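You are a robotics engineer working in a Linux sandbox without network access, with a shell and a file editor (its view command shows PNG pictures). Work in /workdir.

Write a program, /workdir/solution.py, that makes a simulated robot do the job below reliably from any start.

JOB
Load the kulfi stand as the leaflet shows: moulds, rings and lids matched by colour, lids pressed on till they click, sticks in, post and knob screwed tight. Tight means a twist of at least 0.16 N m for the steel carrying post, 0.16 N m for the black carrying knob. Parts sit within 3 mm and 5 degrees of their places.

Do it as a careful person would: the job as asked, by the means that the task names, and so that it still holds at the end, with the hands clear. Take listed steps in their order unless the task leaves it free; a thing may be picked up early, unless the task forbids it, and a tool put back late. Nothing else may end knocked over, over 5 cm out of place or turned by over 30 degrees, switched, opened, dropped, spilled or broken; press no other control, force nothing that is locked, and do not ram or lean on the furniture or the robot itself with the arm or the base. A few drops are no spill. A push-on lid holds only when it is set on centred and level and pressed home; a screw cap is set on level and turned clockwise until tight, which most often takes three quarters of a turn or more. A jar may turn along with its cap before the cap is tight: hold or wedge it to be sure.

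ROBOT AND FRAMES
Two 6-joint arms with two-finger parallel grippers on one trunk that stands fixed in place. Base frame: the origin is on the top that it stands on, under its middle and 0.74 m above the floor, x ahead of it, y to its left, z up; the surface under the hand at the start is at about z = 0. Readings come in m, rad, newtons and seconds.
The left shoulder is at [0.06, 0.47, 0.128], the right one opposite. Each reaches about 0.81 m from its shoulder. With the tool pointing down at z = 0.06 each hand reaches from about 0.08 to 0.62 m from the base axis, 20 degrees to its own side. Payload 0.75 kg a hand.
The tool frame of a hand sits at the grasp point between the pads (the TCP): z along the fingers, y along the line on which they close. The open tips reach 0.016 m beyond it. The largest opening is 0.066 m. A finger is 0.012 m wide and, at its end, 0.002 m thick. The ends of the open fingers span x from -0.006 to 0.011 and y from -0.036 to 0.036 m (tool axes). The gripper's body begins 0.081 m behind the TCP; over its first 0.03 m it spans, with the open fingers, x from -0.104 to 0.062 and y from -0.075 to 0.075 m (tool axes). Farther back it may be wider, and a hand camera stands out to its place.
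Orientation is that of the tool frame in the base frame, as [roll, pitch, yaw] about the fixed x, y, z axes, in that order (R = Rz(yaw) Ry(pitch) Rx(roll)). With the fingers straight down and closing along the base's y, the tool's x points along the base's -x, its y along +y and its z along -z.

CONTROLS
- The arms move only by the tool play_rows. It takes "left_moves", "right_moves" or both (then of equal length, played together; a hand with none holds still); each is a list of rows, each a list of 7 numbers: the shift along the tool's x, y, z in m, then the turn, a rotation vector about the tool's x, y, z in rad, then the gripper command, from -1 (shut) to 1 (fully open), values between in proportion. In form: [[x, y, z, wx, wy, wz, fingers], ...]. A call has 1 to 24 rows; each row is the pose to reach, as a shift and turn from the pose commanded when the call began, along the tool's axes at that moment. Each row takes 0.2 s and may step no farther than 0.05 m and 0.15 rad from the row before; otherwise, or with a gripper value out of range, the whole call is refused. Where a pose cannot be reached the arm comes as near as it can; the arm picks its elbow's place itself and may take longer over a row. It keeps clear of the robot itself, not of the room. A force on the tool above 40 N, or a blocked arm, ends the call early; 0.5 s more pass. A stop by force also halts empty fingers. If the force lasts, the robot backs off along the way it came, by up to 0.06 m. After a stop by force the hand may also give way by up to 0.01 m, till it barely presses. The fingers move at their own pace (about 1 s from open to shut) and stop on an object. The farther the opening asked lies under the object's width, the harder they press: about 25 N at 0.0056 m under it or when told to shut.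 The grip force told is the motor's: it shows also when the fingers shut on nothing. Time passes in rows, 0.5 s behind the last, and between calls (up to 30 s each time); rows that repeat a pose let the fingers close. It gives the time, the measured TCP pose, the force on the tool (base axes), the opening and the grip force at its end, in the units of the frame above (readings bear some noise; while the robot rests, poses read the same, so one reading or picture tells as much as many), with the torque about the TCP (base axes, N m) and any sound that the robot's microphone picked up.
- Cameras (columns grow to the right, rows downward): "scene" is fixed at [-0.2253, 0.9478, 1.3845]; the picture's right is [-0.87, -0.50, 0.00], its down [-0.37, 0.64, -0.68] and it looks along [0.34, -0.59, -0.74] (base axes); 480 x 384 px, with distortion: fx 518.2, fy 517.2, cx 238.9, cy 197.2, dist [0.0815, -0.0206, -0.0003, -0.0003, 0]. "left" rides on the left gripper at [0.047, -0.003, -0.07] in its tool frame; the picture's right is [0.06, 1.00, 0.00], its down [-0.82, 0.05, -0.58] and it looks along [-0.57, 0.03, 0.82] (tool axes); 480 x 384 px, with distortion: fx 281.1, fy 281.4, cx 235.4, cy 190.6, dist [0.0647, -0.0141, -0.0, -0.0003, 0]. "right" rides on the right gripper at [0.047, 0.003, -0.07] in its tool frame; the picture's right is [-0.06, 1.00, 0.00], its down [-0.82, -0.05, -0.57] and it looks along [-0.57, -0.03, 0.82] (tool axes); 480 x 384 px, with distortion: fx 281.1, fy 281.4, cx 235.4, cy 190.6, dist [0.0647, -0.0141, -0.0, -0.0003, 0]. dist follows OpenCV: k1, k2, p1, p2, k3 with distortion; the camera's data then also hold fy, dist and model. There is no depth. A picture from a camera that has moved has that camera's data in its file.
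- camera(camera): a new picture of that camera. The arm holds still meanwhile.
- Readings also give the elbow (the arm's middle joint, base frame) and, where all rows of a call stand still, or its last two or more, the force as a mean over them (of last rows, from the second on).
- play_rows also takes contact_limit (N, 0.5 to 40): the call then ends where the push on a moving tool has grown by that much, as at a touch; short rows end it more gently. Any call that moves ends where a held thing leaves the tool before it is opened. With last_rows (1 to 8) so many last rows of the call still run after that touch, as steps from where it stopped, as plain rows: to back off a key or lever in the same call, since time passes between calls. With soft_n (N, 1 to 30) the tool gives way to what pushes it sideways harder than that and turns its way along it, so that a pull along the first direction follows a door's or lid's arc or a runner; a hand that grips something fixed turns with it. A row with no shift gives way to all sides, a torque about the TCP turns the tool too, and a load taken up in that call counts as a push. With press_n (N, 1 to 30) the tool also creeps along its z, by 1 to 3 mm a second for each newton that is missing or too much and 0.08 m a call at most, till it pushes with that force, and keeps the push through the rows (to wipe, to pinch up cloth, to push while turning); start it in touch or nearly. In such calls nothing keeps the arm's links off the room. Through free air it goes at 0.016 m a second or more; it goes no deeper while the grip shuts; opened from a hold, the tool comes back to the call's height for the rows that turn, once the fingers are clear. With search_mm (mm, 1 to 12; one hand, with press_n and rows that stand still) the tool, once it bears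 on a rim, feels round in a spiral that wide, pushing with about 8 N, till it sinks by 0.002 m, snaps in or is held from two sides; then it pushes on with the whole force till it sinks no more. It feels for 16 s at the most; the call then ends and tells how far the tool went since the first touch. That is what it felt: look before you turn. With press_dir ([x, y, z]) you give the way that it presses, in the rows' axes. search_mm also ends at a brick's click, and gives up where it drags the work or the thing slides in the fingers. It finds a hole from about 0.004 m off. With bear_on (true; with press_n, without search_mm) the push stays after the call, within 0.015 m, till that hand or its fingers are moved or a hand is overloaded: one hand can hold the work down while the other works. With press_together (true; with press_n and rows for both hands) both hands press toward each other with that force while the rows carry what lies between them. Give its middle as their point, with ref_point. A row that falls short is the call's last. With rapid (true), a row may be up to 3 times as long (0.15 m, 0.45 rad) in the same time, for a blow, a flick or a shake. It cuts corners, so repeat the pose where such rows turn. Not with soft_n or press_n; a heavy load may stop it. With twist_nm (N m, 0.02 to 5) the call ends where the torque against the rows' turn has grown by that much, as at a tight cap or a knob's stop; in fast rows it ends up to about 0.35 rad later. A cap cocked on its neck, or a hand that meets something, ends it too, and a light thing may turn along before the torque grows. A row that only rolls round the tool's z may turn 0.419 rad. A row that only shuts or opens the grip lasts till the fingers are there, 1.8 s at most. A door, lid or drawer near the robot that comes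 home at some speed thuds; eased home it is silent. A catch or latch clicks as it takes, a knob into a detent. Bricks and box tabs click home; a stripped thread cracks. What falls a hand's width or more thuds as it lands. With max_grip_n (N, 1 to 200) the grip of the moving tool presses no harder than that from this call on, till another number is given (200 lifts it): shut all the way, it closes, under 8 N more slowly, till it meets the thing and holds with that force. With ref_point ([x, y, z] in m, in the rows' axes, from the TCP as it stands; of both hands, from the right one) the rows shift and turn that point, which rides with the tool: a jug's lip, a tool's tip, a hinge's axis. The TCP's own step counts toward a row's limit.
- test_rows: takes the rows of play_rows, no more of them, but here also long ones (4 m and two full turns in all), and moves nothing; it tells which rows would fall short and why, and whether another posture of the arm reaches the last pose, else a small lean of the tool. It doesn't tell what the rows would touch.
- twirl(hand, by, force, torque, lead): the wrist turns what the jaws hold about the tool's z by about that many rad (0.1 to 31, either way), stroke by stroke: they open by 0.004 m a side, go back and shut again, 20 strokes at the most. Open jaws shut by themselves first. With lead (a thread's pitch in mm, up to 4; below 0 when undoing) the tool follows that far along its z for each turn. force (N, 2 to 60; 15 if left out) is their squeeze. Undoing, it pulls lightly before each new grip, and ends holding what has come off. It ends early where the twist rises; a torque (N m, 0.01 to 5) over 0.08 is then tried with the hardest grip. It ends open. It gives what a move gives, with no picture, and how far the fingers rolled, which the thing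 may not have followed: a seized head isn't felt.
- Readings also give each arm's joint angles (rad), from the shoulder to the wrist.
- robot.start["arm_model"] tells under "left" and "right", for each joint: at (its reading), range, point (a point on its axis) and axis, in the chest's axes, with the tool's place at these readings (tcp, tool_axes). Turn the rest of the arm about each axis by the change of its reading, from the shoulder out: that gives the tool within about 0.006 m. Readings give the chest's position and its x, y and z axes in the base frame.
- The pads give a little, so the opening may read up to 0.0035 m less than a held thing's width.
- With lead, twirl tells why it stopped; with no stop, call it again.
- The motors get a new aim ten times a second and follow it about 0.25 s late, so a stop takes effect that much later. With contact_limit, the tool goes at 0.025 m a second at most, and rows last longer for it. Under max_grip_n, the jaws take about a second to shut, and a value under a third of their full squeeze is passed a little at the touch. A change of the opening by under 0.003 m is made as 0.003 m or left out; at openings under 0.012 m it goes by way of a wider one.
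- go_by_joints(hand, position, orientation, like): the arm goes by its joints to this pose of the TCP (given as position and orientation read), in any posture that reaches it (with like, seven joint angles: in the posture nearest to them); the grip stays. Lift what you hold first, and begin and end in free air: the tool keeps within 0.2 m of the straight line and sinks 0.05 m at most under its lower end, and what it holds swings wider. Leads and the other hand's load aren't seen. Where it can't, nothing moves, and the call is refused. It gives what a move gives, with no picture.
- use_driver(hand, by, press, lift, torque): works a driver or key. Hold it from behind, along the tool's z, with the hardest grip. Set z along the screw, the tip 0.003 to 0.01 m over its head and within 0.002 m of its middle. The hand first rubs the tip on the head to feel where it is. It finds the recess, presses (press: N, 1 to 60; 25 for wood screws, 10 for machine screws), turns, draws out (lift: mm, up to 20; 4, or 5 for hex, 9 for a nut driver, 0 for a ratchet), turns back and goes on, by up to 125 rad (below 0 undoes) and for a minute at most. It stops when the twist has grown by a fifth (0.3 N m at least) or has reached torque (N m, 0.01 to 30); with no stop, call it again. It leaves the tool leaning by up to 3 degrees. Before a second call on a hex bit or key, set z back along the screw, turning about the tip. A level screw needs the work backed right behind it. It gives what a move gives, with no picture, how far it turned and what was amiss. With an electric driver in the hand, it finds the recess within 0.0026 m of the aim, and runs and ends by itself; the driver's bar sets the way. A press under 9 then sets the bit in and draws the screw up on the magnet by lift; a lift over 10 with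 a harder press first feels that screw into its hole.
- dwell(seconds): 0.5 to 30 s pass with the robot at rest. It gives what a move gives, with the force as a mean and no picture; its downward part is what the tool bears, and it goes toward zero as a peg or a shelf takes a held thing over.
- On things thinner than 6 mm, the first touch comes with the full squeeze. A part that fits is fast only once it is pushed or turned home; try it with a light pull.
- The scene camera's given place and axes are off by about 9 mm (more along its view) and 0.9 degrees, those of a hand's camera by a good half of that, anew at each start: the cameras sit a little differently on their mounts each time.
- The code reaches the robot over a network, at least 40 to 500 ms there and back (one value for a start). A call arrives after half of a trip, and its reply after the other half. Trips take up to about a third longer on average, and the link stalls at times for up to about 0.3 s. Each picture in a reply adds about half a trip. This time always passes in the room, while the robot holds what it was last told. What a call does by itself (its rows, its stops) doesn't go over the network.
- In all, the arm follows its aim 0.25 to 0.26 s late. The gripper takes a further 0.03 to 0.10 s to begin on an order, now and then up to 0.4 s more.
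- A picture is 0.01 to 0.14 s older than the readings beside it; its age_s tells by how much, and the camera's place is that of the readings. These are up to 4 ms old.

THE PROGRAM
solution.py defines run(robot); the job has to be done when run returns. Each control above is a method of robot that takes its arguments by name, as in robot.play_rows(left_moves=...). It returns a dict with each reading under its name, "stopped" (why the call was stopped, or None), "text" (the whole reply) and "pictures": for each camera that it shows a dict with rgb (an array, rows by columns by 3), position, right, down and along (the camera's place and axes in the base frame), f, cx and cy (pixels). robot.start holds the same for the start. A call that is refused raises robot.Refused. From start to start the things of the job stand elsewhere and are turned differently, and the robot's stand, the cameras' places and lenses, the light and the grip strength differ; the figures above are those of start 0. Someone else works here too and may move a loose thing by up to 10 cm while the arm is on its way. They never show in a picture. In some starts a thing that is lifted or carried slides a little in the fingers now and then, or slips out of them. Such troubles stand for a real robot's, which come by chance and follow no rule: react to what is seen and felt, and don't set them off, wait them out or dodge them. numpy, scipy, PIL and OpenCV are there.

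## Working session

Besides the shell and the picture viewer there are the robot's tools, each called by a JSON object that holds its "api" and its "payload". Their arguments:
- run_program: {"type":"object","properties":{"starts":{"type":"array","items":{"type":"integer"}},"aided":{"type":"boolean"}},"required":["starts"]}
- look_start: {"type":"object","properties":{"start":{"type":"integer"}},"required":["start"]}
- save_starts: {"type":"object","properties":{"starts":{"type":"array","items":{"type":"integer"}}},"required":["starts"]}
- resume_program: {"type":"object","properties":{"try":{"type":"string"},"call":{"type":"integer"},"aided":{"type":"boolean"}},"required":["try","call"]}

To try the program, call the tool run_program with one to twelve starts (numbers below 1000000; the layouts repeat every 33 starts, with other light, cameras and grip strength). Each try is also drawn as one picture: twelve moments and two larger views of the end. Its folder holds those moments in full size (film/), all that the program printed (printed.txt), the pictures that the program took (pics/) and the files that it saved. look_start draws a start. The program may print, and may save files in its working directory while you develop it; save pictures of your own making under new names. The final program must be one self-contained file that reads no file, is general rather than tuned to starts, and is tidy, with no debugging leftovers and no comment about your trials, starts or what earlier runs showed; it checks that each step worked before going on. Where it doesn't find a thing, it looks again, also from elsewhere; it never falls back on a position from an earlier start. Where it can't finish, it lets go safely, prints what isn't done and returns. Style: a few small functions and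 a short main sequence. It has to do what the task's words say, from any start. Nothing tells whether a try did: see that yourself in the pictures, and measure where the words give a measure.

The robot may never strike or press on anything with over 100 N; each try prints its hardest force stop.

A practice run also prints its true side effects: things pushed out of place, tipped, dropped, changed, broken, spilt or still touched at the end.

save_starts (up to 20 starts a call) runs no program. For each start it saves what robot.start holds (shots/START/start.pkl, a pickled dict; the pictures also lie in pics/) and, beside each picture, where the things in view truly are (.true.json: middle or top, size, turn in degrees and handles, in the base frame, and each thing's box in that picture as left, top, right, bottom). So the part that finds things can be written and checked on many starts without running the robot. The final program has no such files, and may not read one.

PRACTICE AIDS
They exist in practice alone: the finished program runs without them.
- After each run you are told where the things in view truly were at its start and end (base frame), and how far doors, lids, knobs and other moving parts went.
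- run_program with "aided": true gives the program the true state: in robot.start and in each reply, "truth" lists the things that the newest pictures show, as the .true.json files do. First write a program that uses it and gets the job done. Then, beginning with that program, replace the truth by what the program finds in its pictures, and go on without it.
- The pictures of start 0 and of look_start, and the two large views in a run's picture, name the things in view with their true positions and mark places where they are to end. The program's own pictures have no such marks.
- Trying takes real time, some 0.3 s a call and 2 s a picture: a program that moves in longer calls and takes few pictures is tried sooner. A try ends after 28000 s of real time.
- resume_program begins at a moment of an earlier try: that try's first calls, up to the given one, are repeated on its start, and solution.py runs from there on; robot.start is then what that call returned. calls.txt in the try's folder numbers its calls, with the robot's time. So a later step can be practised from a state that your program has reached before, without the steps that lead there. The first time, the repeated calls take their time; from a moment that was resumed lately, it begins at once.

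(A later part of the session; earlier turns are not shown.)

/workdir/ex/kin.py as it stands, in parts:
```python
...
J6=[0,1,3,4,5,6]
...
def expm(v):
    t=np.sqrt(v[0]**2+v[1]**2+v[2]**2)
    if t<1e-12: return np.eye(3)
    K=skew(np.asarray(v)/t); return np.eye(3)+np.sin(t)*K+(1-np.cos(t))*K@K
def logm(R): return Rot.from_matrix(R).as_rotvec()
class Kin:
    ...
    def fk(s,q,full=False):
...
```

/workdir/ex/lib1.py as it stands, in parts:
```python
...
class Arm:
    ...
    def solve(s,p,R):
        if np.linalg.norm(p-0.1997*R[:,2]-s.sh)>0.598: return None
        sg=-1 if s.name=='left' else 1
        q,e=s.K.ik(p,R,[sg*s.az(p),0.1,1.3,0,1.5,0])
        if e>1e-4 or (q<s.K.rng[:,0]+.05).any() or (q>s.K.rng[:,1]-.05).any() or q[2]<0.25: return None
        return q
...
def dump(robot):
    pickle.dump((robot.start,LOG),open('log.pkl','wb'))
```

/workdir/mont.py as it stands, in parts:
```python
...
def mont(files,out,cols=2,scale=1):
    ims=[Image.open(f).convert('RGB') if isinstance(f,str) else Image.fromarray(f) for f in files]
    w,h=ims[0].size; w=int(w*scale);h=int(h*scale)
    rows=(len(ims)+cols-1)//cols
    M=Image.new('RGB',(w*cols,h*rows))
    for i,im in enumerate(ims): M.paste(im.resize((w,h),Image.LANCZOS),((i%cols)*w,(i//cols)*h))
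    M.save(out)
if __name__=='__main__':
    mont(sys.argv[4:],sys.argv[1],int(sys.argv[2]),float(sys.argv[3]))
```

View /workdir/v/a.png

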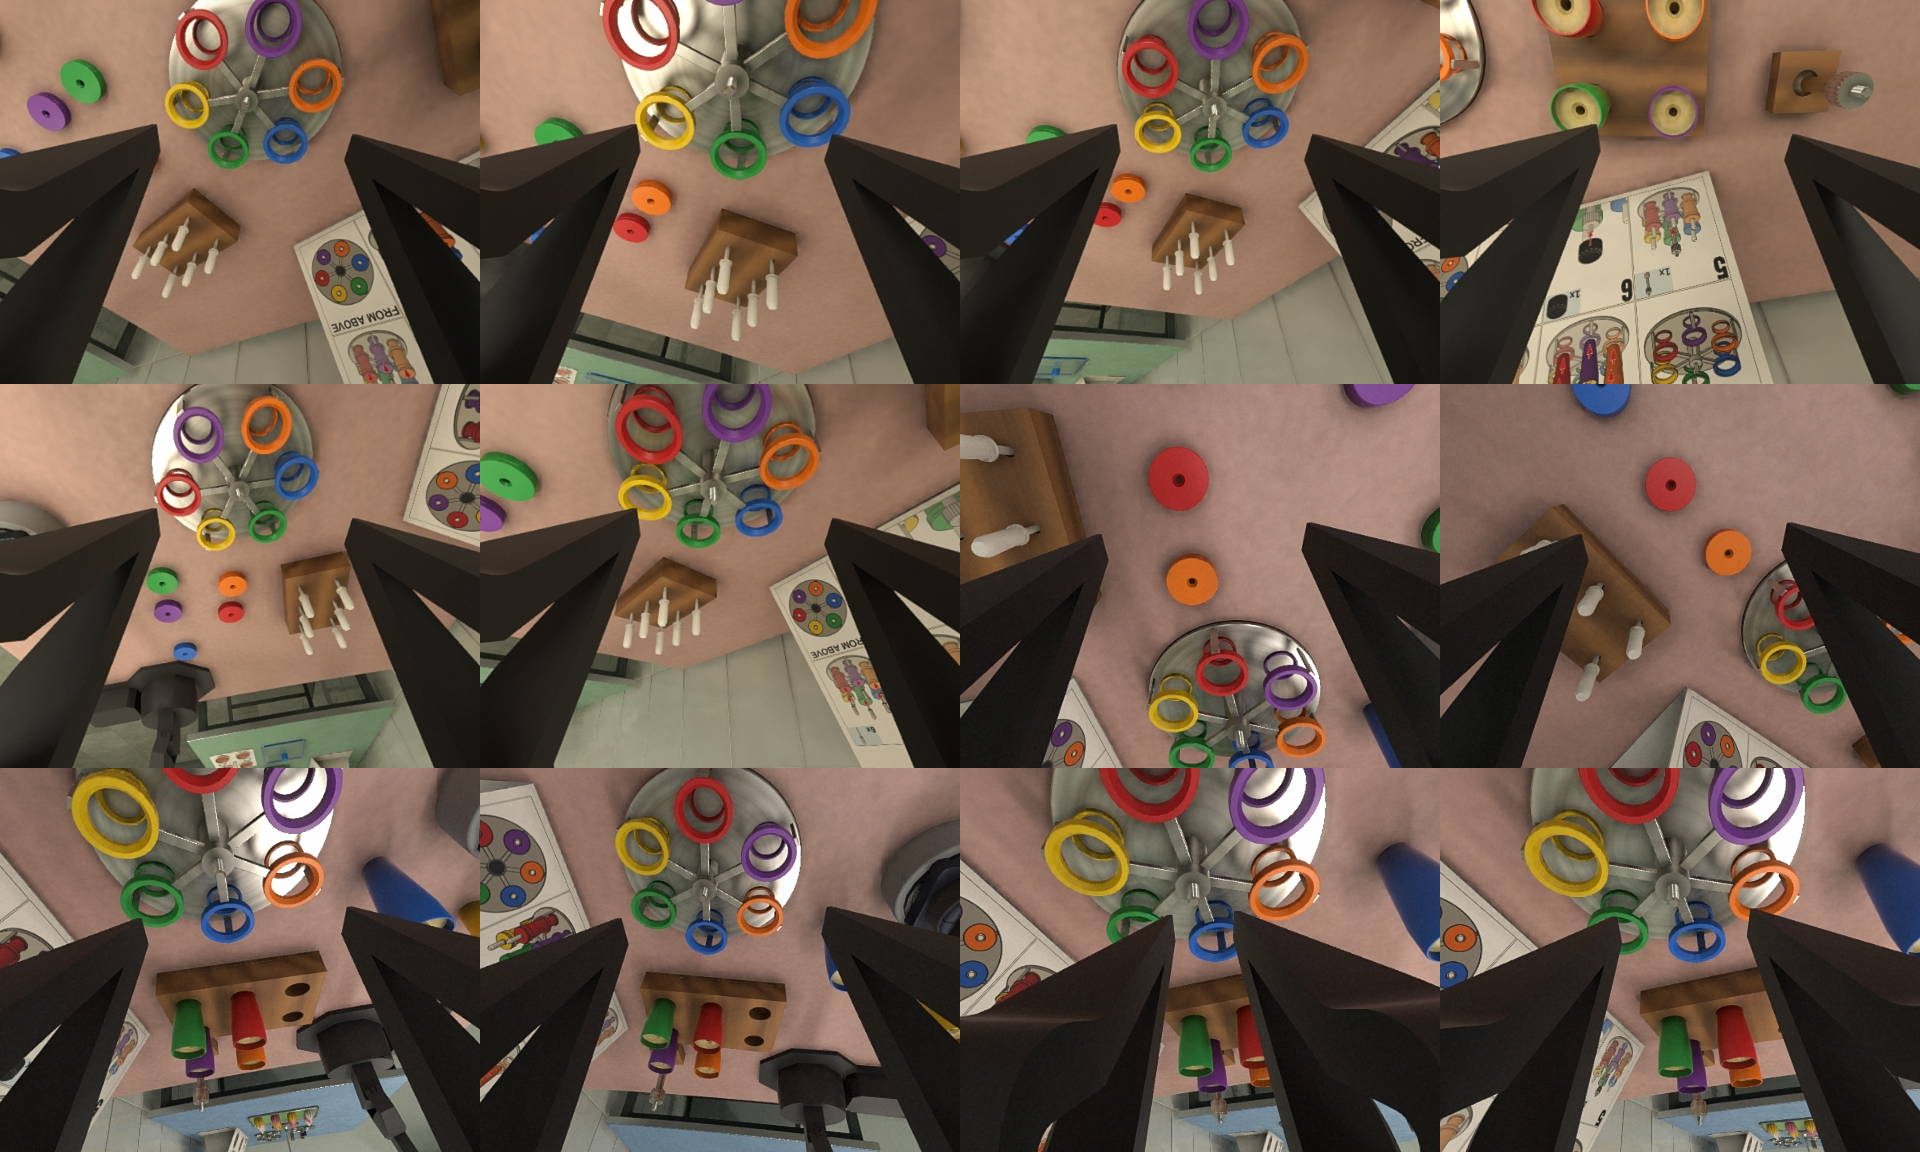

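```bash
cd /workdir && cat > col.py <<'E'
import pickle,json,numpy as np,cv2,collections
np.set_printoptions(precision=2,suppress=True,linewidth=200)
def proj(c,P):
    R=np.array([c['right'],c['down'],c['along']]);X=(np.atleast_2d(P)-c['position'])@R.T
    x=X[:,:2]/X[:,2:];r2=(x**2).sum(1,keepdims=True);d=c['dist']
    return x*(1+d[0]*r2+d[1]*r2**2)*[c['f'],c['fy']]+[c['cx'],c['cy']]
H=[];H0=[];TB=[]
for s in range(33):
    d=pickle.load(open(f'shots/{s}/start.pkl','rb'))
    for n,c in d['pictures'].items():
        g=np.mgrid[0:0.55:60j,-0.5:0.5:100j].reshape(2,-1).T;P=np.c_[g,0*g[:,0]]
        X=(P-c['position'])@c['along']; uv=proj(c,P).round().astype(int)
        ok=(uv[:,0]>=0)&(uv[:,0]<480)&(uv[:,1]>=0)&(uv[:,1]<384)&(X>0.6*np.linalg.norm(P-c['position'],axis=1))
        px=c['rgb'][uv[ok,1],uv[ok,0]].astype(float)
        px=px[px.sum(1)>200]
        f=np.log(px[:,[0,2]]/px[:,[1]].clip(1)+1e-3); m=np.median(f,0)
        for _ in range(5): k=np.abs(f-m).max(1)<0.1; m=f[k].mean(0)
        t=np.median(px[k],0);TB.append(t)
        im=cv2.GaussianBlur(c['rgb'].astype(np.float32),(0,0),0.8)
        for L,x in ((H,im*np.array([170,130,122])/t),(H0,im)):
            hsv=cv2.cvtColor(x.astype(np.float32),cv2.COLOR_RGB2HSV).reshape(-1,3)
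            if n!='scene': L.append(hsv[hsv[:,2]>45][::3])
TB=np.array(TB);print(TB.min(0),np.median(TB,0),TB.max(0),(TB/TB[:,[1]]).min(0),(TB/TB[:,[1]]).max(0))
out=[]
for L in (H0,H):
    a=np.vstack(L);h=np.histogram2d(a[:,1],(a[:,0]+60)%360,bins=(100,360),range=((0,1),(0,360)))[0]
    out.append(cv2.resize(cv2.applyColorMap((np.log1p(h)*28).clip(0,255).astype(np.uint8),cv2.COLORMAP_INFERNO),None,fx=3,fy=3,interpolation=0))
o=np.vstack(out)
for x in range(0,360,30): cv2.putText(o,str(x-60),(x*3,310),0,0.5,(255,255,255))
cv2.imwrite('v/a.png',o)
E
python3 col.py
```

```text
[105.  86.  76.] [154. 122. 110.] [211.5 167.  154. ] [1.07 1.   0.81] [1.35 1.   0.97]/workdir/col.py:12: RuntimeWarning: invalid value encountered in cast
  X=(P-c['position'])@c['along']; uv=proj(c,P).round().astype(int)
```

View /workdir/v/a.png

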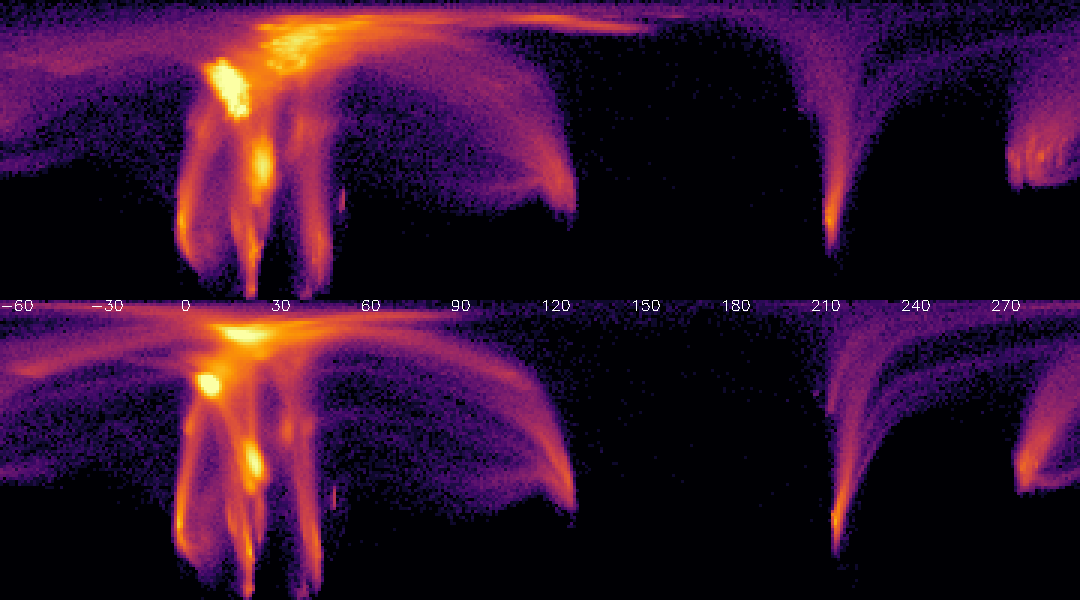

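```bash
cd /workdir && cat > ex/vis0.py <<'E'
import cv2,numpy as np
from kin import *
COL=['red','yellow','green','blue','orange','purple']
HUE={'red':(-12,11,.55),'orange':(13,29,.68),'yellow':(33,55,.58),'green':(85,150,.4),'blue':(200,235,.45),'purple':(260,300,.35)}
def prep(c):
    im=cv2.GaussianBlur(c['rgb'].astype(np.float32),(0,0),0.7)
    hsv=cv2.cvtColor(im,cv2.COLOR_RGB2HSV);h=(hsv[...,0]+50)%360-50
    M={k:((h>a)&(h<b)&(hsv[...,1]>s)&(hsv[...,2]>30)).astype(np.float32) for k,(a,b,s) in HUE.items()}
    return im,M
def campose(c):
    return np.array(c['position']),Rot.from_matrix(np.array([c['right'],c['down'],c['along']]).T).as_matrix()
def proj(c,pose,P):
    X=(np.atleast_2d(P)-pose[0])@pose[1]
    x=X[:,:2]/np.maximum(X[:,2:],1e-3);r2=np.minimum((x**2).sum(1,keepdims=True),2);d=c['dist']
    return x*(1+d[0]*r2+d[1]*r2**2)*[c['f'],c['fy']]+[c['cx'],c['cy']]
def samp(a,uv): 
    uv=uv.astype(np.float32);return cv2.remap(a,uv[...,0],uv[...,1],cv2.INTER_LINEAR,borderMode=cv2.BORDER_REPLICATE)
def edges(im,m,uv,n,w):
    t=np.arange(-w-3,w+3.01,0.5);P=uv[:,None]+n[:,None]*t[None,:,None]
    I=samp(im,P);mm=samp(m,P);dark=(I.max(2)<50)
    g=np.linalg.norm(I[:,2:]-I[:,:-2],axis=2);g=np.pad(g,((0,0),(1,1)))
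    sc=g[:,6:-6]*np.maximum(mm[:,:-12],mm[:,2:-10])*(1-np.minimum(mm[:,12:],mm[:,10:-2]))*np.exp(-0.5*(t[6:-6]/w)**2)*~dark[:,12:]
    i=sc.argmax(1)+6;k=np.arange(len(uv));a,b,c=g[k,i-1],g[k,i],g[k,i+1]
    ok=(sc.max(1)>4)&(b>=a)&(b>=c)&(uv>3).all(1)&(uv<[477,381]).all(1)
    off=t[i]+0.25*(a-c)/np.minimum(a-2*b+c,-1e-6)
    return uv+n*np.where(ok,off,0)[:,None],ok
E
cat > standfit.py <<'E'
import pickle,sys
sys.path.insert(0,'ex')
from vis0 import *
from scipy.optimize import least_squares,minimize
np.set_printoptions(precision=4,suppress=True,linewidth=200)
G=np.array([0.068,0.0245,0.018,0.008,0.018])
ph=np.linspace(0,2*np.pi,48,endpoint=False);U=np.c_[np.cos(ph),np.sin(ph),0*ph]
def centres(st,G):
    a=st[2]+np.arange(6)*np.pi/3
    return np.c_[st[0]+G[0]*np.cos(a),st[1]+G[0]*np.sin(a),np.full(6,0.068)]
def pts(st,G,k,u,inner,low):
    return centres(st,G)[k]+u*np.where(inner,np.where(low,G[4],G[2]),G[1])[:,None]-np.outer(low,[0,0,G[3]])
def upd(pose,x): return pose[0]+x[:3],expm(x[3:])@pose[1]
def gather(c,im,M,pose,st,G,w):
    out=[]
    for k in range(6):
        for inner in (0,1):
            sg=1-2*inner;K=np.full(48,k);I=np.full(48,bool(inner))
            P=pts(st,G,K,U,I,np.zeros(48,bool));low=sg*((pose[0]-P)*U).sum(1)>0
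            P=pts(st,G,K,U,I,low);uv=proj(c,pose,P);t=proj(c,pose,P+1e-4*np.c_[-U[:,1],U[:,0],U[:,2]])-uv
            n=np.c_[t[:,1],-t[:,0]];n/=np.linalg.norm(n,axis=1)[:,None]+1e-12
            n*=np.sign(((proj(c,pose,P+sg*1e-4*U)-uv)*n).sum(1))[:,None]
            e,ok=edges(im,M[COL[k]],uv,n,w)
            out.append((K[ok],U[ok],I[ok],low[ok],e[ok],n[ok]))
    return [np.concatenate(x) for x in zip(*out)]
def res(c,pose,st,G,o): return ((proj(c,pose,pts(st,G,*o[:4]))-o[4])*o[5]).sum(1)
def coarse(c,M,pose,st,G):
    B=[cv2.GaussianBlur(M[k],(0,0),2.5) for k in COL];C=centres(st,G)
    uv=[proj(c,pose,C[k]+U[::2]*0.021) for k in range(6)]
    g=np.mgrid[-40:41:2,-40:41:2].reshape(2,-1).T
    s=sum(samp(B[k],uv[k][None]+g[:,None]).mean(1) for k in range(6));b=g[s.argmax()]
    pose=(pose[0],pose[1]@expm([b[1]/281,-b[0]/281,0]))
    f=lambda x:-sum(samp(B[k],proj(c,upd(pose,x*.01),C[k]+U[::2]*0.021)[None]).mean() for k in range(6))
    r=minimize(f,np.zeros(6),method='Powell',options=dict(xtol=1e-2,ftol=1e-3))
    return upd(pose,r.x*.01),-r.fun
def fit(c,st,G):
    im,M=prep(c);pose,s=coarse(c,M,campose(c),st,G)
    if s<2.2: return None
    for w in (5,4,3,2):
        o=gather(c,im,M,pose,st,G,w)
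        if len(o[0])<100: return None
        r=least_squares(lambda x:res(c,upd(pose,x),st,G,o),np.zeros(6),loss='cauchy',f_scale=w/5,x_scale=0.01)
        pose=upd(pose,r.x)
    return pose,o,r
if __name__=='__main__':
  allf=[]
  for S in (0,4,7):
    s,L=pickle.load(open(f'runs/004_start{S}/log.pkl','rb'));T=s['truth'][0]
    st=np.array([*T['centre'][:2],np.radians(T['yaw'])])
    for fn,k,r,n,cq,last,t in L:
        if fn!='camera' or k['camera']=='scene': continue
        c=r['pictures'][n];f=fit(c,st,G)
        if f: allf.append([S,n,c,last,st,f[0],f[1]])
  print(len(allf))
  for it in range(3):
    H=np.zeros((5,5));b=np.zeros(5)
    for a in allf:
        S,n,c,last,st,pose,o=a;im,M=prep(c);o=a[6]=gather(c,im,M,pose,st,G,2)
        r=least_squares(lambda x:res(c,upd(pose,x),st,G,o),np.zeros(6),loss='cauchy',f_scale=.4,x_scale=0.01);pose=a[5]=upd(pose,r.x)
        f=lambda x:res(c,upd(pose,x[:6]),st,G+x[6:],o);r0=f(np.zeros(11));w=1/np.sqrt(1+(r0/.4)**2)
        J=np.array([(f(np.eye(11)[i]*1e-6)-r0)/1e-6 for i in range(11)]).T*w[:,None];A=J[:,:6];Pj=np.eye(len(J))-A@np.linalg.pinv(A);B=Pj@J[:,6:]
        H+=B.T@B;b+=B.T@(r0*w)
    G[1:]-=1.5*np.linalg.solve(H[1:,1:],b[1:]);print(G,np.median(np.abs(r0)),len(r0))
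  pickle.dump((G,allf),open('v/standfit.pkl','wb'))
  ims=[]
  for S,n,c,last,st,pose,o in allf[::len(allf)//4][:4]:
    im=cv2.resize(c['rgb'][:240,60:420],None,fx=2.5,fy=2.5,interpolation=cv2.INTER_CUBIC)
    for p in proj(c,pose,pts(st,G,*o[:4])): cv2.circle(im,tuple(((p+.5-[60,0])*2.5).astype(int)),1,(255,255,255),-1)
    ims.append(im)
  from mont import mont;mont(ims,'v/a.png',2)
E
time python3 standfit.py
```

```text
218
[0.068  0.0247 0.0181 0.0075 0.0177] 0.13295996545603878 313
[0.068  0.0247 0.0182 0.0074 0.0177] 0.11064097150899718 321
[0.068  0.0248 0.0183 0.0074 0.0177] 0.11231227220581284 326
real	1m16.949s
user	1m28.284s
sys	0m2.003s
```

View /workdir/v/a.png

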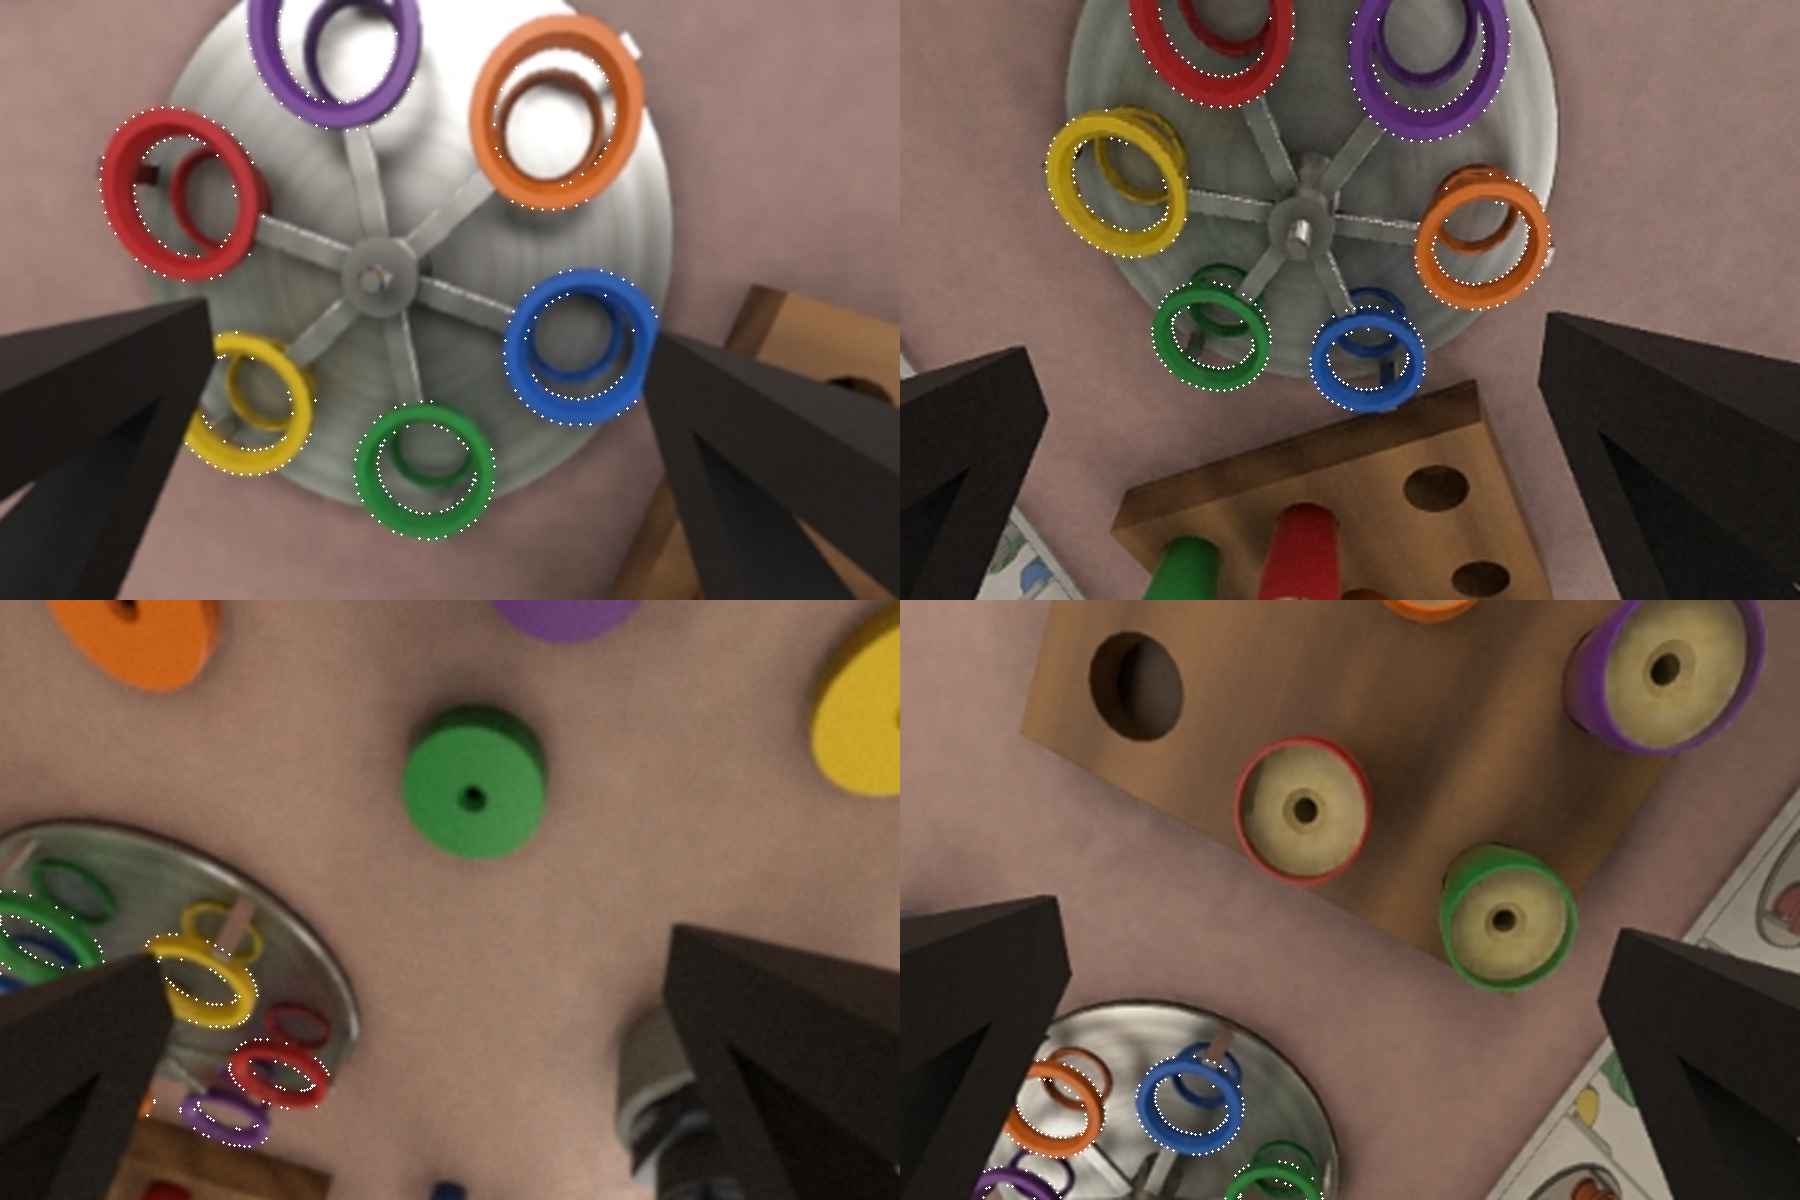

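```bash
cd /workdir && cat > errmod.py <<'E'
import pickle,sys
sys.path.insert(0,'ex')
from standfit import *
np.set_printoptions(precision=2,suppress=True,linewidth=220)
G,allf=pickle.load(open('v/standfit.pkl','rb'))
def data(S,n):
    s=pickle.load(open(f'shots/{S}/start.pkl','rb'));K=Kin(s,n);D=[]
    for a in allf:
        if a[0]!=S or a[1]!=n: continue
        _,_,c,last,st,pose,o=a
        f=lambda x:res(c,upd(pose,x),st,G,o);r0=f(np.zeros(6))
        if len(r0)<200 or np.median(np.abs(r0))>0.25: continue
        w=1/np.sqrt(1+(r0/.4)**2);J=np.array([(f(np.eye(6)[i]*1e-6)-r0)/1e-6 for i in range(6)]).T*w[:,None]
        cov=np.linalg.inv(J.T@J)*0.5**2
        q=np.array(last[n+'_joint angles'])[J6];pm=np.array(last[n+'_position']);Rm=Rot.from_euler('xyz',last[n+'_orientation']).as_matrix()
        cp,cR=campose(c)
        D.append(dict(q=q,pm=pm,Rm=Rm,cp=cp,cR=cR,pose=pose,cov=cov,st=st,mp=Rm.T@(cp-pm),mR=Rm.T@cR,F=last[n+'_contact_force'],T=last[n+'_torque']))
    return K,D
if __name__=='__main__':
  for S in (0,4,7):
    for n in ('left','right'):
        K,D=data(S,n)
        print(S,n,len(D),'mount',np.mean([d['mp'] for d in D],0)*1e3,np.std([d['mp'] for d in D],0)*1e3,np.std([logm(D[0]['mR'].T@d['mR']) for d in D],0)*1e3, logm(D[0]['mR'])*1e3)
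        if S==4:
          for d in D[:14]:
            tR=d['pose'][1]@d['mR'].T;tp=d['pose'][0]-tR@d['mp']
            J=K.fk(d['q'],True)[2];e=np.r_[tp-d['pm'],logm(tR@d['Rm'].T)]
            print(d['q'],e[:3]*1e3,np.degrees(e[3:]),np.degrees(np.linalg.solve(J,e)),np.sqrt(np.diag(d['cov']))[[0,3]]*1e3)
E
python3 errmod.py
```

```text
0 left 35 mount [ 46.91  -2.48 -69.14] [0.23 0.33 0.19] [0.54 0.81 0.74] [-489.95 -462.58 1458.9 ]
0 right 32 mount [ 46.71   2.74 -70.22] [0.21 0.31 0.22] [0.87 0.88 0.74] [-467.57 -498.59 1575.12]
4 left 32 mount [ 46.99  -2.47 -69.33] [0.23 0.34 0.22] [0.74 1.4  0.98] [-490.63 -461.36 1461.06]
[0.95 0.35 1.3  0.3  1.51 1.16] [ 1.9  -6.   29.83] [-2.08  0.05 -0.23] [-0.28 -0.3  -5.02  1.18  3.67  0.52] [0.5  2.35]
[1.02 0.17 1.24 0.11 1.67 0.25] [-5.02 -4.94 30.21] [-1.88  0.53 -0.74] [ 0.25  0.44 -6.29  1.52  4.52  0.25] [0.75 2.37]
[1.05 0.02 1.33 0.08 1.64 0.18] [-6.27 -4.15 30.34] [-1.75  0.45 -0.85] [ 0.44  0.59 -6.46  1.34  4.57  0.25] [0.87 2.42]
[ 0.97  0.01  1.42  0.13  1.58 -0.25] [-7.94 -3.2  30.18] [-1.63  0.35 -0.67] [ 0.62 -0.29 -5.26  1.21  4.36  0.67] [0.74 2.21]
[ 0.93  0.07  1.4   0.17  1.55 -0.25] [-7.61 -2.68 30.14] [-1.79  0.2  -0.62] [ 0.49 -0.71 -4.63  1.23  3.97  0.69] [0.73 2.16]
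[ 1.01  0.25  1.33  0.13  1.51 -0.25] [-7.82 -3.35 30.07] [-1.76  0.35 -0.53] [ 0.54 -1.2  -3.86  1.2   3.72  0.5 ] [0.55 2.03]
[ 1.    0.28  1.37  0.13  1.4  -0.23] [-7.69 -3.44 30.59] [-1.81  0.28 -0.49] [ 0.52 -1.65 -3.24  1.14  3.5   0.41] [0.51 1.87]
[ 1.    0.42  1.17  0.15  1.58 -0.35] [-6.79 -2.65 30.19] [-1.9   0.64 -0.57] [ 0.22 -1.34 -3.49  1.56  3.59  0.17] [0.53 2.16]
[ 0.97  0.42  0.95  0.1   1.86 -0.3 ] [-7.11 -2.8  29.38] [-1.91  0.63 -0.7 ] [ 0.26  0.03 -5.74  1.76  4.47  0.37] [0.76 2.89]
[ 1.13  0.44  0.75 -0.04  2.01 -0.32] [-7.96 -2.85 28.46] [-1.43  0.89 -0.93] [ 0.46  2.45 -9.98  1.4   6.62 -0.23] [1.12 3.15]
[ 1.17  0.43  1.08 -0.09  1.74  0.12] [-7.38 -5.82 28.04] [-1.62  0.93 -0.78] [ 0.51  0.04 -5.6   1.41  4.4  -0.58] [0.51 2.02]
[ 1.23  0.15  1.15 -0.15  1.79  0.13] [-8.43 -3.82 27.84] [-1.55  0.76 -0.99] [ 0.7   0.88 -6.79  1.12  4.67 -0.68] [0.89 2.6 ]
[ 1.23 -0.01  1.58 -0.13  1.39  0.12] [-8.94 -4.08 28.8 ] [-1.42  0.72 -0.81] [ 0.86 -0.6  -4.75  1.25  4.24 -0.51] [0.48 1.72]
[ 1.11  0.05  1.62 -0.03  1.28  0.16] [-7.77 -4.64 29.48] [-1.64  0.52 -0.66] [ 0.69 -1.23 -3.99  1.25  3.98 -0.21] [0.39 1.54]
4 right 30 mount [ 46.89   2.56 -70.17] [0.2  0.28 0.3 ] [1.46 0.98 0.89] [-469.05 -499.29 1574.83]
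[ 1.07 -0.16  1.91  0.09  0.9  -0.11] [-4.26  9.1  21.66] [-1.38 -6.22  6.57] [ 2.97 -0.27 -3.63 -4.85  2.34 -2.9 ] [0.45 1.49]
[ 1.07  0.01  1.7   0.09  1.03 -0.43] [-4.85  8.54 20.14] [-1.17 -5.91  6.67] [ 2.81 -0.25 -3.41 -4.52  2.14 -3.33] [0.41 1.42]
[ 1.1  -0.    1.55  0.    1.3  -0.43] [-3.45  8.01 19.94] [-1.14 -5.37  6.43] [ 2.85  0.25 -3.83 -4.17  2.15 -3.85] [0.65 1.92]
[ 1.14  0.02  1.54 -0.01  1.3  -0.19] [-2.99  8.27 20.61] [-0.86 -5.14  6.55] [ 2.63  0.31 -4.04 -3.91  2.34 -4.12] [0.56 1.77]
[ 1.34 -0.27  1.83  0.04  1.48  0.15] [-0.93  8.31 18.91] [ 0.56 -4.28  6.7 ] [ 2.98  0.69 -4.25 -3.66  2.17 -3.7 ] [0.73 1.97]
[ 1.22 -0.01  1.56  0.    1.3   0.38] [-2.11 10.16 21.3 ] [-0.56 -5.19  6.54] [ 2.55  0.95 -4.96 -3.84  2.73 -4.25] [0.55 1.87]
[ 1.33  0.23  1.41 -0.23  1.26  0.39] [-4.78 11.97 21.8 ] [-0.96 -4.63  7.04] [ 2.32  0.7  -4.47 -3.43  2.54 -5.33] [0.36 1.49]
[ 1.17  0.34  1.27 -0.04  1.35  0.23] [-3.76 10.89 19.93] [-0.87 -4.58  6.82] [ 2.41  0.71 -4.66 -3.78  2.78 -4.42] [0.36 1.54]
[ 1.19  0.35  1.1  -0.04  1.55  0.09] [-3.75 10.3  19.48] [-0.57 -4.42  6.31] [ 2.4   1.39 -5.65 -3.72  2.99 -4.54] [0.58 1.91]
[ 1.26  0.35  0.95 -0.08  1.75  0.1 ] [-3.66 10.54 19.76] [-0.42 -3.97  5.93] [ 2.35  2.55 -7.6  -3.66  3.86 -4.91] [0.78 2.45]
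[ 1.22  0.37  0.86 -0.07  1.77  0.14] [-3.64 11.18 20.71] [-0.81 -4.13  5.58] [ 2.41  3.55 -9.54 -3.81  4.97 -4.86] [1.07 2.84]
[ 1.22  0.54  0.85 -0.07  1.73 -0.15] [-5.04  9.98 18.37] [-0.56 -3.71  6.2 ] [ 2.34  2.06 -6.87 -3.67  3.73 -4.81] [0.53 2.  ]
[ 1.14  0.55  0.74 -0.02  1.84 -0.06] [-4.52  9.9  18.09] [-0.36 -3.75  5.77] [ 2.36  2.67 -8.15 -3.68  4.16 -4.51] [0.69 2.21]
[ 1.22  0.54  0.98 -0.13  1.56 -0.05] [-4.82 10.81 19.49] [-0.99 -3.96  6.66] [ 2.36  1.24 -5.43 -3.76  3.1  -4.96] [0.38 1.57]
7 left 33 mount [ 47.92  -2.32 -69.38] [0.46 0.3  0.37] [1.29 0.99 0.97] [-490.84 -460.16 1459.5 ]
7 right 39 mount [ 47.03   3.39 -70.28] [0.28 0.26 0.22] [1.   0.89 1.1 ] [-468.58 -496.66 1575.57]
```

```bash
cd /workdir && cat > errfit.py <<'E'
from errmod import *
import sys
DS={(S,n):data(S,n) for S in (0,4,7) for n in ('left','right')}
def grav(K,q):
    p,R,J,P,A=K.fk(q,True)
    coms=[(P[1]+P[2])/2,P[2]+(P[4]-P[2])*.4,P[2]+(P[4]-P[2])*.8,P[4]+R[:,2]*.05,p-R[:,2]*.09-R[:,0]*.01];ms=[.8,.6,.3,.2,.6]
    tau=np.zeros(6)
    for j in range(1,6):
        for k in range(j-1,5): tau[j]+=A[j]@np.cross(coms[k]-P[j],[0,0,-9.8*ms[k]])
    return tau
for (S,n),(K,D) in DS.items():
    for d in D:
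        q=d['q'].copy()
        for _ in range(2):
            p,R,J,_,_=K.fk(q,True);e=np.r_[d['pm']-p,logm(d['Rm']@R.T)];W=np.diag([1/.3,1/.3,1/.3,1,1,1])
            q=q+np.linalg.solve(J.T@W@W@J+np.eye(6)*1,J.T@W@W@e+(d['q']-q))
        d['q2']=q;d['g']=grav(K,q)
def resid(K,D,x,glob,mode,raw=False):
    out=[];mp=np.mean([d['mp'] for d in D],0);mR=Rot.from_matrix([d['mR'] for d in D]).mean().as_matrix()
    for d in D:
        q=d['q2']+x[:6]
        if 'g' in mode: q=q+x[15:21]*d['g']
        if 's' in mode: q=q+x[21:27]*np.tanh(d['g']/0.03)
        if 'k' in mode: q=q+x[27:33]*(d['q2']-[0,0,1.3,0,1.5,0])
        p,R=K.fk(q)
        if 't' in mode: R=expm(x[33:36])@R;p=p+np.cross(x[33:36],p-K.pt[0])
        cp=p+R@(mp+x[6:9]);cR=R@expm(x[9:12])@mR
        c=np.r_[d['st'][:2],0.068];E=expm([0,0,x[14]])
        cp=E.T@(cp-c-[x[12],x[13],glob[1]])/(1+glob[0])+c;cR=E.T@cR
        e=np.r_[cp-d['pose'][0],logm(cR@d['pose'][1].T)]
        if raw:
            l=p-cp; out.append(np.r_[e[:3]+np.cross(e[3:],R[:,2]*.07),e[3:]]*1e3)
        else: out.append(np.linalg.solve(np.linalg.cholesky(d['cov']+np.diag([.5e-3]*3+[1e-3]*3)**2),e))
    return np.array(out)
sig=np.r_[[.1]*6,[.005]*3,[.01]*3,.0005,.0005,.006,[.02]*3,[.1]*3,[.02]*6,[.03]*6,[.02]*3]
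def run(mode):
    glob=np.array([0,-0.012]);X={k:np.zeros(36) for k in DS}
    for it in range(4):
        H=np.zeros((2,2));b=np.zeros(2);keep={}
        for k,(K,D) in DS.items():
            f=lambda z:np.r_[resid(K,D,z[:36],z[36:],mode).ravel(),z[:36]/sig]
            z=np.r_[X[k],glob];r=f(z);J=np.array([(f(z+np.eye(38)[i]*1e-6)-r)/1e-6 for i in range(38)]).T
            w=1/np.sqrt(1+(r/3)**2);J*=w[:,None];r=r*w
            Pi=np.linalg.pinv(J[:,:36]);B=J[:,36:]-J[:,:36]@Pi@J[:,36:];H+=B.T@B;b+=B.T@r;keep[k]=(Pi,J[:,36:],r)
        dg=-np.linalg.solve(H,b);glob=glob+dg
        for k,(Pi,B,r) in keep.items(): X[k]=X[k]-Pi@(r+B@dg)
    print('MODE',mode,'R',68*(1+glob[0]),'z',68+glob[1]*1e3)
    for k,(K,D) in DS.items():
        x=X[k];print(k,'chi',resid(K,D,x,glob,mode).std().round(2),resid(K,D,x,glob,mode,True).std(0),'off',np.degrees(x[:6]),'m',x[6:9]*1e3,np.degrees(x[9:12]))
        print('     ',*[(m,x[a:b]*1e3) for m,a,b in (('g',15,21),('s',21,27),('k',27,33),('t',33,36)) if m in mode])
    return X,glob
if __name__=='__main__':
    for m in sys.argv[1:]: run(m)
E
time python3 errfit.py - g gskt
```

```text
MODE - R 67.91660656553344 z 46.47276626531995
(0, 'left') chi 0.62 [0.36 0.57 0.61 1.31 1.28 1.29] off [-0.17  0.09  0.01 -0.45  0.86 -0.92] m [  2.98   1.   -13.27] [ 0.1  -0.85 -0.  ]
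     
(0, 'right') chi 0.7 [0.44 0.48 0.34 2.21 1.71 0.95] off [-0.77 -0.32 -0.01  3.27 -0.71  5.79] m [-2.25  5.7   2.89] [-0.39 -0.15 -0.  ]
     
(4, 'left') chi 0.77 [0.52 0.4  0.51 1.45 2.14 1.2 ] off [-0.04 -0.33 -0.02  0.88 -0.72 -1.02] m [-0.47 -5.51 -4.61] [ 0.48 -0.1   0.06]
     
(4, 'right') chi 0.86 [0.31 0.47 0.55 2.7  1.81 0.72] off [ 1.84  0.28 -0.07 -3.57 -1.79 -5.17] m [-1.58  3.28  1.6 ] [-0.05  0.21 -0.08]
     
(7, 'left') chi 0.67 [0.3  0.35 0.33 1.69 1.62 0.91] off [-0.4   0.23 -0.12  0.34  0.74 -0.33] m [-7.36 -0.82  5.87] [-0.49 -0.23  0.02]
     
(7, 'right') chi 0.82 [0.38 0.5  0.4  1.88 1.11 1.19] off [-0.57 -0.37 -0.05  1.35  0.31 -2.89] m [ 1.62 -4.03  3.35] [-0.74  0.29  0.01]
     
MODE g R 67.89651643959486 z 47.47163757058482
(0, 'left') chi 0.58 [0.37 0.58 0.59 1.07 1.14 1.28] off [-0.16  0.17 -0.41 -0.46  0.9  -0.92] m [  2.87   1.01 -14.2 ] [ 0.11 -0.76 -0.  ]
      ('g', array([-0.  , -0.08,  1.52, -7.86, -6.98, 20.2 ]))
(0, 'right') chi 0.69 [0.45 0.47 0.43 2.27 1.58 0.96] off [-0.8  -0.34  1.    3.28 -0.69  5.8 ] m [-2.16  5.71  2.2 ] [-0.38 -0.15 -0.  ]
      ('g', array([ 0.  , -0.09, -4.42, -0.28,  0.75,  0.39]))
(4, 'left') chi 0.76 [0.53 0.42 0.51 1.44 2.11 1.19] off [-0.05 -0.34  1.12  0.88 -0.7  -0.99] m [-0.55 -5.55 -5.25] [ 0.47 -0.12  0.06]
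      ('g', array([-0.  , -0.18, -4.92,  1.99,  2.51, -5.24]))
(4, 'right') chi 0.77 [0.32 0.43 0.54 2.32 1.67 0.76] off [ 1.83  0.01  0.12 -3.57 -1.79 -5.17] m [-1.67  3.3   0.86] [-0.06  0.3  -0.08]
      ('g', array([ 0.  ,  0.37, -0.24, -5.35, -8.  , -0.85]))
(7, 'left') chi 0.64 [0.3  0.34 0.32 1.63 1.46 0.94] off [-0.39  0.3   0.16  0.3   0.75 -0.33] m [-7.37 -0.82  5.08] [-0.48 -0.17  0.02]
      ('g', array([-0.  , -0.12, -1.54, -7.37, -2.25, 21.43]))
(7, 'right') chi 0.74 [0.44 0.43 0.36 1.53 1.01 1.2 ] off [-0.53 -0.06  0.78  1.32  0.35 -2.89] m [ 1.95 -4.26  2.27] [-0.78  0.24  0.02]
      ('g', array([-0.  , -0.54, -4.45, -3.56, -1.56,  3.24]))
MODE gskt R 67.92344105389243 z 47.44630834331502
(0, 'left') chi 0.51 [0.38 0.51 0.43 0.97 1.02 1.24] off [-0.22 -0.06 -0.26 -0.37  0.86 -0.87] m [  2.86   1.27 -14.63] [ 0.2  -0.77 -0.01]
      ('g', array([-0.  ,  0.87,  0.53, -7.68, -4.25,  1.17])) ('s', array([ 0.  , -0.04, -0.18,  0.09,  0.25,  1.04])) ('k', array([-1.36, -3.6 ,  2.53,  0.02,  3.32, -0.07])) ('t', array([ 2.19, -2.79, -1.65]))
(0, 'right') chi 0.62 [0.49 0.43 0.5  2.07 1.5  0.86] off [-1.05 -0.49  0.75  3.21 -0.56  5.78] m [-1.83  5.95  2.47] [-0.32 -0.23 -0.  ]
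      ('g', array([-0.  , -0.72, -2.45, -2.86, -3.25,  1.38])) ('s', array([ 0.  , -0.34,  0.52,  0.14, -1.36, -0.24])) ('k', array([ 3.24,  1.24, -4.11,  0.3 , -5.17,  0.56])) ('t', array([-1.47,  4.25,  0.88]))
(4, 'left') chi 0.56 [0.42 0.28 0.24 1.44 1.76 1.04] off [-0.02 -0.27  0.75  0.67 -0.67 -1.12] m [-0.55 -5.84 -4.86] [ 0.31 -0.06  0.07]
      ('g', array([ 0.  , -0.36, -2.92,  0.76,  1.08, -0.62])) ('s', array([ 0.  , -0.19,  0.52,  0.26, -0.87,  0.24])) ('k', array([ 1.08,  2.48, -1.33, -1.2 , -3.26, -0.06])) ('t', array([-5.9 ,  5.29, -0.88]))
(4, 'right') chi 0.71 [0.3  0.38 0.47 2.16 1.62 0.7 ] off [ 1.47 -0.43  0.9  -3.43 -2.14 -5.07] m [-1.59  3.18  1.23] [-0.13  0.24 -0.08]
      ('g', array([ -0.  ,   1.05,  -4.09,  -0.95, -10.41,  -0.51])) ('s', array([-0.  , -0.3 ,  0.63,  0.24,  8.25, -0.75])) ('k', array([ 3.03, -1.74,  2.38,  7.37, -1.29,  0.31])) ('t', array([-5.2 , -2.67,  1.32]))
(7, 'left') chi 0.62 [0.32 0.35 0.3  1.51 1.46 0.92] off [-0.4  -0.04  0.88  0.35  0.7  -0.29] m [-7.53 -0.75  5.04] [-0.45 -0.18  0.01]
      ('g', array([-0.  ,  1.47, -4.81,  3.97,  3.14,  1.32])) ('s', array([-0.  , -0.03,  0.61, -0.14,  0.09,  0.67])) ('k', array([-0.06, -8.15,  1.5 ,  5.58,  2.75,  0.15])) ('t', array([-2.06, -2.41,  0.27]))
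(7, 'right') chi 0.53 [0.21 0.31 0.2  1.32 0.9  0.88] off [-0.28  0.16 -0.23  1.09  0.43 -2.95] m [ 1.83 -3.9   2.61] [-0.56  0.29  0.01]
      ('g', array([-0.  , -1.18, -0.44, -0.89, -2.61, -0.05])) ('s', array([-0.  ,  0.11, -0.16, -0.02, -0.22,  0.92])) ('k', array([-2.18,  4.84, -0.53,  1.23, -1.1 , -0.55])) ('t', array([3.37, 7.45, 1.36]))
real	0m28.711s
user	0m35.751s
sys	0m0.168s
```

```bash
cd /workdir
cat > e2.py <<'E'
import errfit
from errfit import *
for src in ('joint','tcp','cam','mix'):
    for (S,n),(K,D) in DS.items():
        mp=np.mean([d['mp'] for d in D],0);mR=Rot.from_matrix([d['mR'] for d in D]).mean().as_matrix()
        for d in D:
            R2=d['cR']@mR.T;p2=d['cp']-R2@mp
            tg={'joint':[],'tcp':[(d['pm'],d['Rm'])],'cam':[(p2,R2)],'mix':[(d['pm'],d['Rm']),(p2,R2)]}[src]
            q=d['q'].copy();wq=1 if src in('joint','mix') else 0.003
            for _ in range(3):
                p,R,J,_,_=K.fk(q,True);H=np.eye(6)*wq;b=(d['q']-q)*wq;W=np.diag([1/.2,1/.2,1/.2,1,1,1])**2
                for a,B in tg: H=H+J.T@W@J;b=b+J.T@W@np.r_[a-p,logm(B@R.T)]
                q=q+np.linalg.solve(H,b)
            d['q2']=q
    print(src);import io,contextlib
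    with contextlib.redirect_stdout(io.StringIO()): X,g=run('-')
    print(g,np.mean([1.48*np.median(np.abs(resid(K,D,X[k],g,'-',True)),0) for k,(K,D) in DS.items()],0))
E
python3 e2.py
cat > fr2.py <<'E'
import pickle,sys
sys.path.insert(0,'ex')
from kin import *
from scipy.optimize import least_squares
np.set_printoptions(precision=1,suppress=True,linewidth=200)
for st in (0,4,7):
    s,L=pickle.load(open(f'runs/004_start{st}/log.pkl','rb'))
    for n in ('left','right'):
        K=Kin(s,n);R=[(cq,np.array(r[n+'_joint angles'])[J6]) for fn,k,r,nn,cq,last,t in L if fn=='play_rows' and nn==n]
        CQ=np.array([a for a,b in R]);Q=np.array([b for a,b in R]);D=np.diff(CQ,axis=0,prepend=CQ[:1]);F=[K.fk(q,True) for q in CQ]
        def lag(x):
            return np.array([q-cq-np.linalg.solve(f[2],np.r_[x[:3]+np.cross(x[3:6],f[0]),x[3:6]]) for cq,q,f in zip(CQ,Q,F)])
        big=np.abs(D)>0.04
        f=lambda x:((lag(x)-x[6:12]+x[12:18]*np.sign(D))*big).ravel()
        r=least_squares(lambda x:np.r_[f(x),x[6:12]*[1,.1,.1,1,1,1]],np.zeros(18));x=r.x
        e=f(x).reshape(-1,6)
        print(st,n,'D',x[:6]*1e3,'bias',x[6:12]*1e3,'fric',x[12:]*1e3,'sd',np.sqrt((e**2).sum(0)/big.sum(0))*1e3)
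        sm=np.where((np.abs(D).max(1)<0.01)&(np.abs(D).max(1)>0))[0]
        if st==4: print(((lag(x)-x[6:12])[sm]*1e3).T.round().astype(int))
E
python3 fr2.py
```

```text
joint
[-0.   -0.02] [0.41 0.4  0.46 1.98 1.63 1.14]
tcp
[-0.   -0.02] [0.36 0.35 0.39 1.8  1.4  1.19]
cam
[-0.   -0.02] [0.32 0.33 0.38 1.53 1.31 0.69]
mix
[-0.   -0.02] [0.34 0.33 0.37 1.61 1.42 0.87]
0 left D [  5.   -4.5   9.7 -24.6 -19.8   0. ] bias [ 0.  15.2 19.4  4.4 -4.5  0.1] fric [ 2.3  8.6  8.   3.4 -0.3  6.1] sd [4.  6.8 5.9 2.8 4.8 4.1]
0 right D [  3.7   2.8   5.8   8.5 -12.6   0.1] bias [-0.  15.3 15.9  0.5 -6.1 -1.7] fric [4.5 8.3 8.6 3.2 3.  6.7] sd [3.2 5.9 6.3 3.1 4.5 3.5]
4 left D [  1.4  -4.    4.2 -16.3  -6.9   2.1] bias [ 0.  11.3  2.5 -0.4  4.6 -2.4] fric [4.5 9.1 7.4 2.4 2.4 6. ] sd [3.3 5.4 4.  2.3 4.4 3.8]
[[ -5  -3  -6  -3  -1  -4  -1   2   5   8   9   7   8   4   7   5   2  -1  -1  -4  -3  -1]
 [ -8  -8  -9  -9 -12 -13 -10  -7  -2   1   4   5   8   9   7  10   7   4   1  -2  -5  -8]
 [  4   1  -2  -4   0  -3   0   3   5   5   8   7   8  11  11   2  -1  -4  -7  -9  -8  -8]
 [ -4  -7  -2  -5  -9  -5   1  -1  -4   2  -3   2  -1   3  -3   3  -5  -7  -8  -5  -6  -9]
 [ -6   0  -2  -5  -4  -3   3   9   5   2   5   4   3   5   4  10   3   4   1   4   1  -1]
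 [  0  -2  -3  -7   1  -5   1   7   7   5   5   8  12   3   9   9   3  -3   4  -2  -7   1]]
4 right D [  2.8   3.    3.9   9.9 -12.3  -0.6] bias [-0.   9.4 10.9 -2.7 -0.7 -0.6] fric [4.1 7.5 8.6 2.2 3.  5.6] sd [2.9 7.  7.2 1.9 5.4 3.1]
[[  1  -2  -5  -6  -8  -7  -4  -1   2   5   8   6   7   5   6   5   2  -1  -4  -5  -6  -6]
 [ 17  14  11   6   3   0   3   8  11  12  15  18  16  19  18  20  15  12   9   6   3   0]
 [ -7  -5  -6  -9 -11 -12  -7  -4  -1   2   3   3   6   7   8   6   3   0  -3  -6  -4  -7]
 [  0  -3  -2  -4   0  -2  -3   1   5   2  -4  -1   0   4  -1   2  -2   0  -6  -6  -4  -6]
 [ -4  -6   3   1   0   1   4  -1   2   4   8  11   0   0   1   4  -4  -3  -2  -1  -5   1]
 [ -2  -1  -7  -3  -5  -9   2   4   3   6  12   4   5   6   8   7  -1  -5  -2  -8   0  -3]]
7 left D [  1.3  -4.8   8.3 -22.9 -10.3   2.2] bias [ 0.  13.7  7.4 -0.9  2.4 -4.4] fric [5.  6.8 7.4 2.9 3.2 6.9] sd [3.1 7.7 5.4 3.  4.3 3.5]
7 right D [ 2.1  2.9  4.5  8.9 -9.6 -1.5] bias [-0.   9.2 10.1 -4.  -1.4 -1.7] fric [4.4 6.3 7.1 2.7 2.7 6.5] sd [3.2 5.3 6.1 2.8 4.1 3.4]
```

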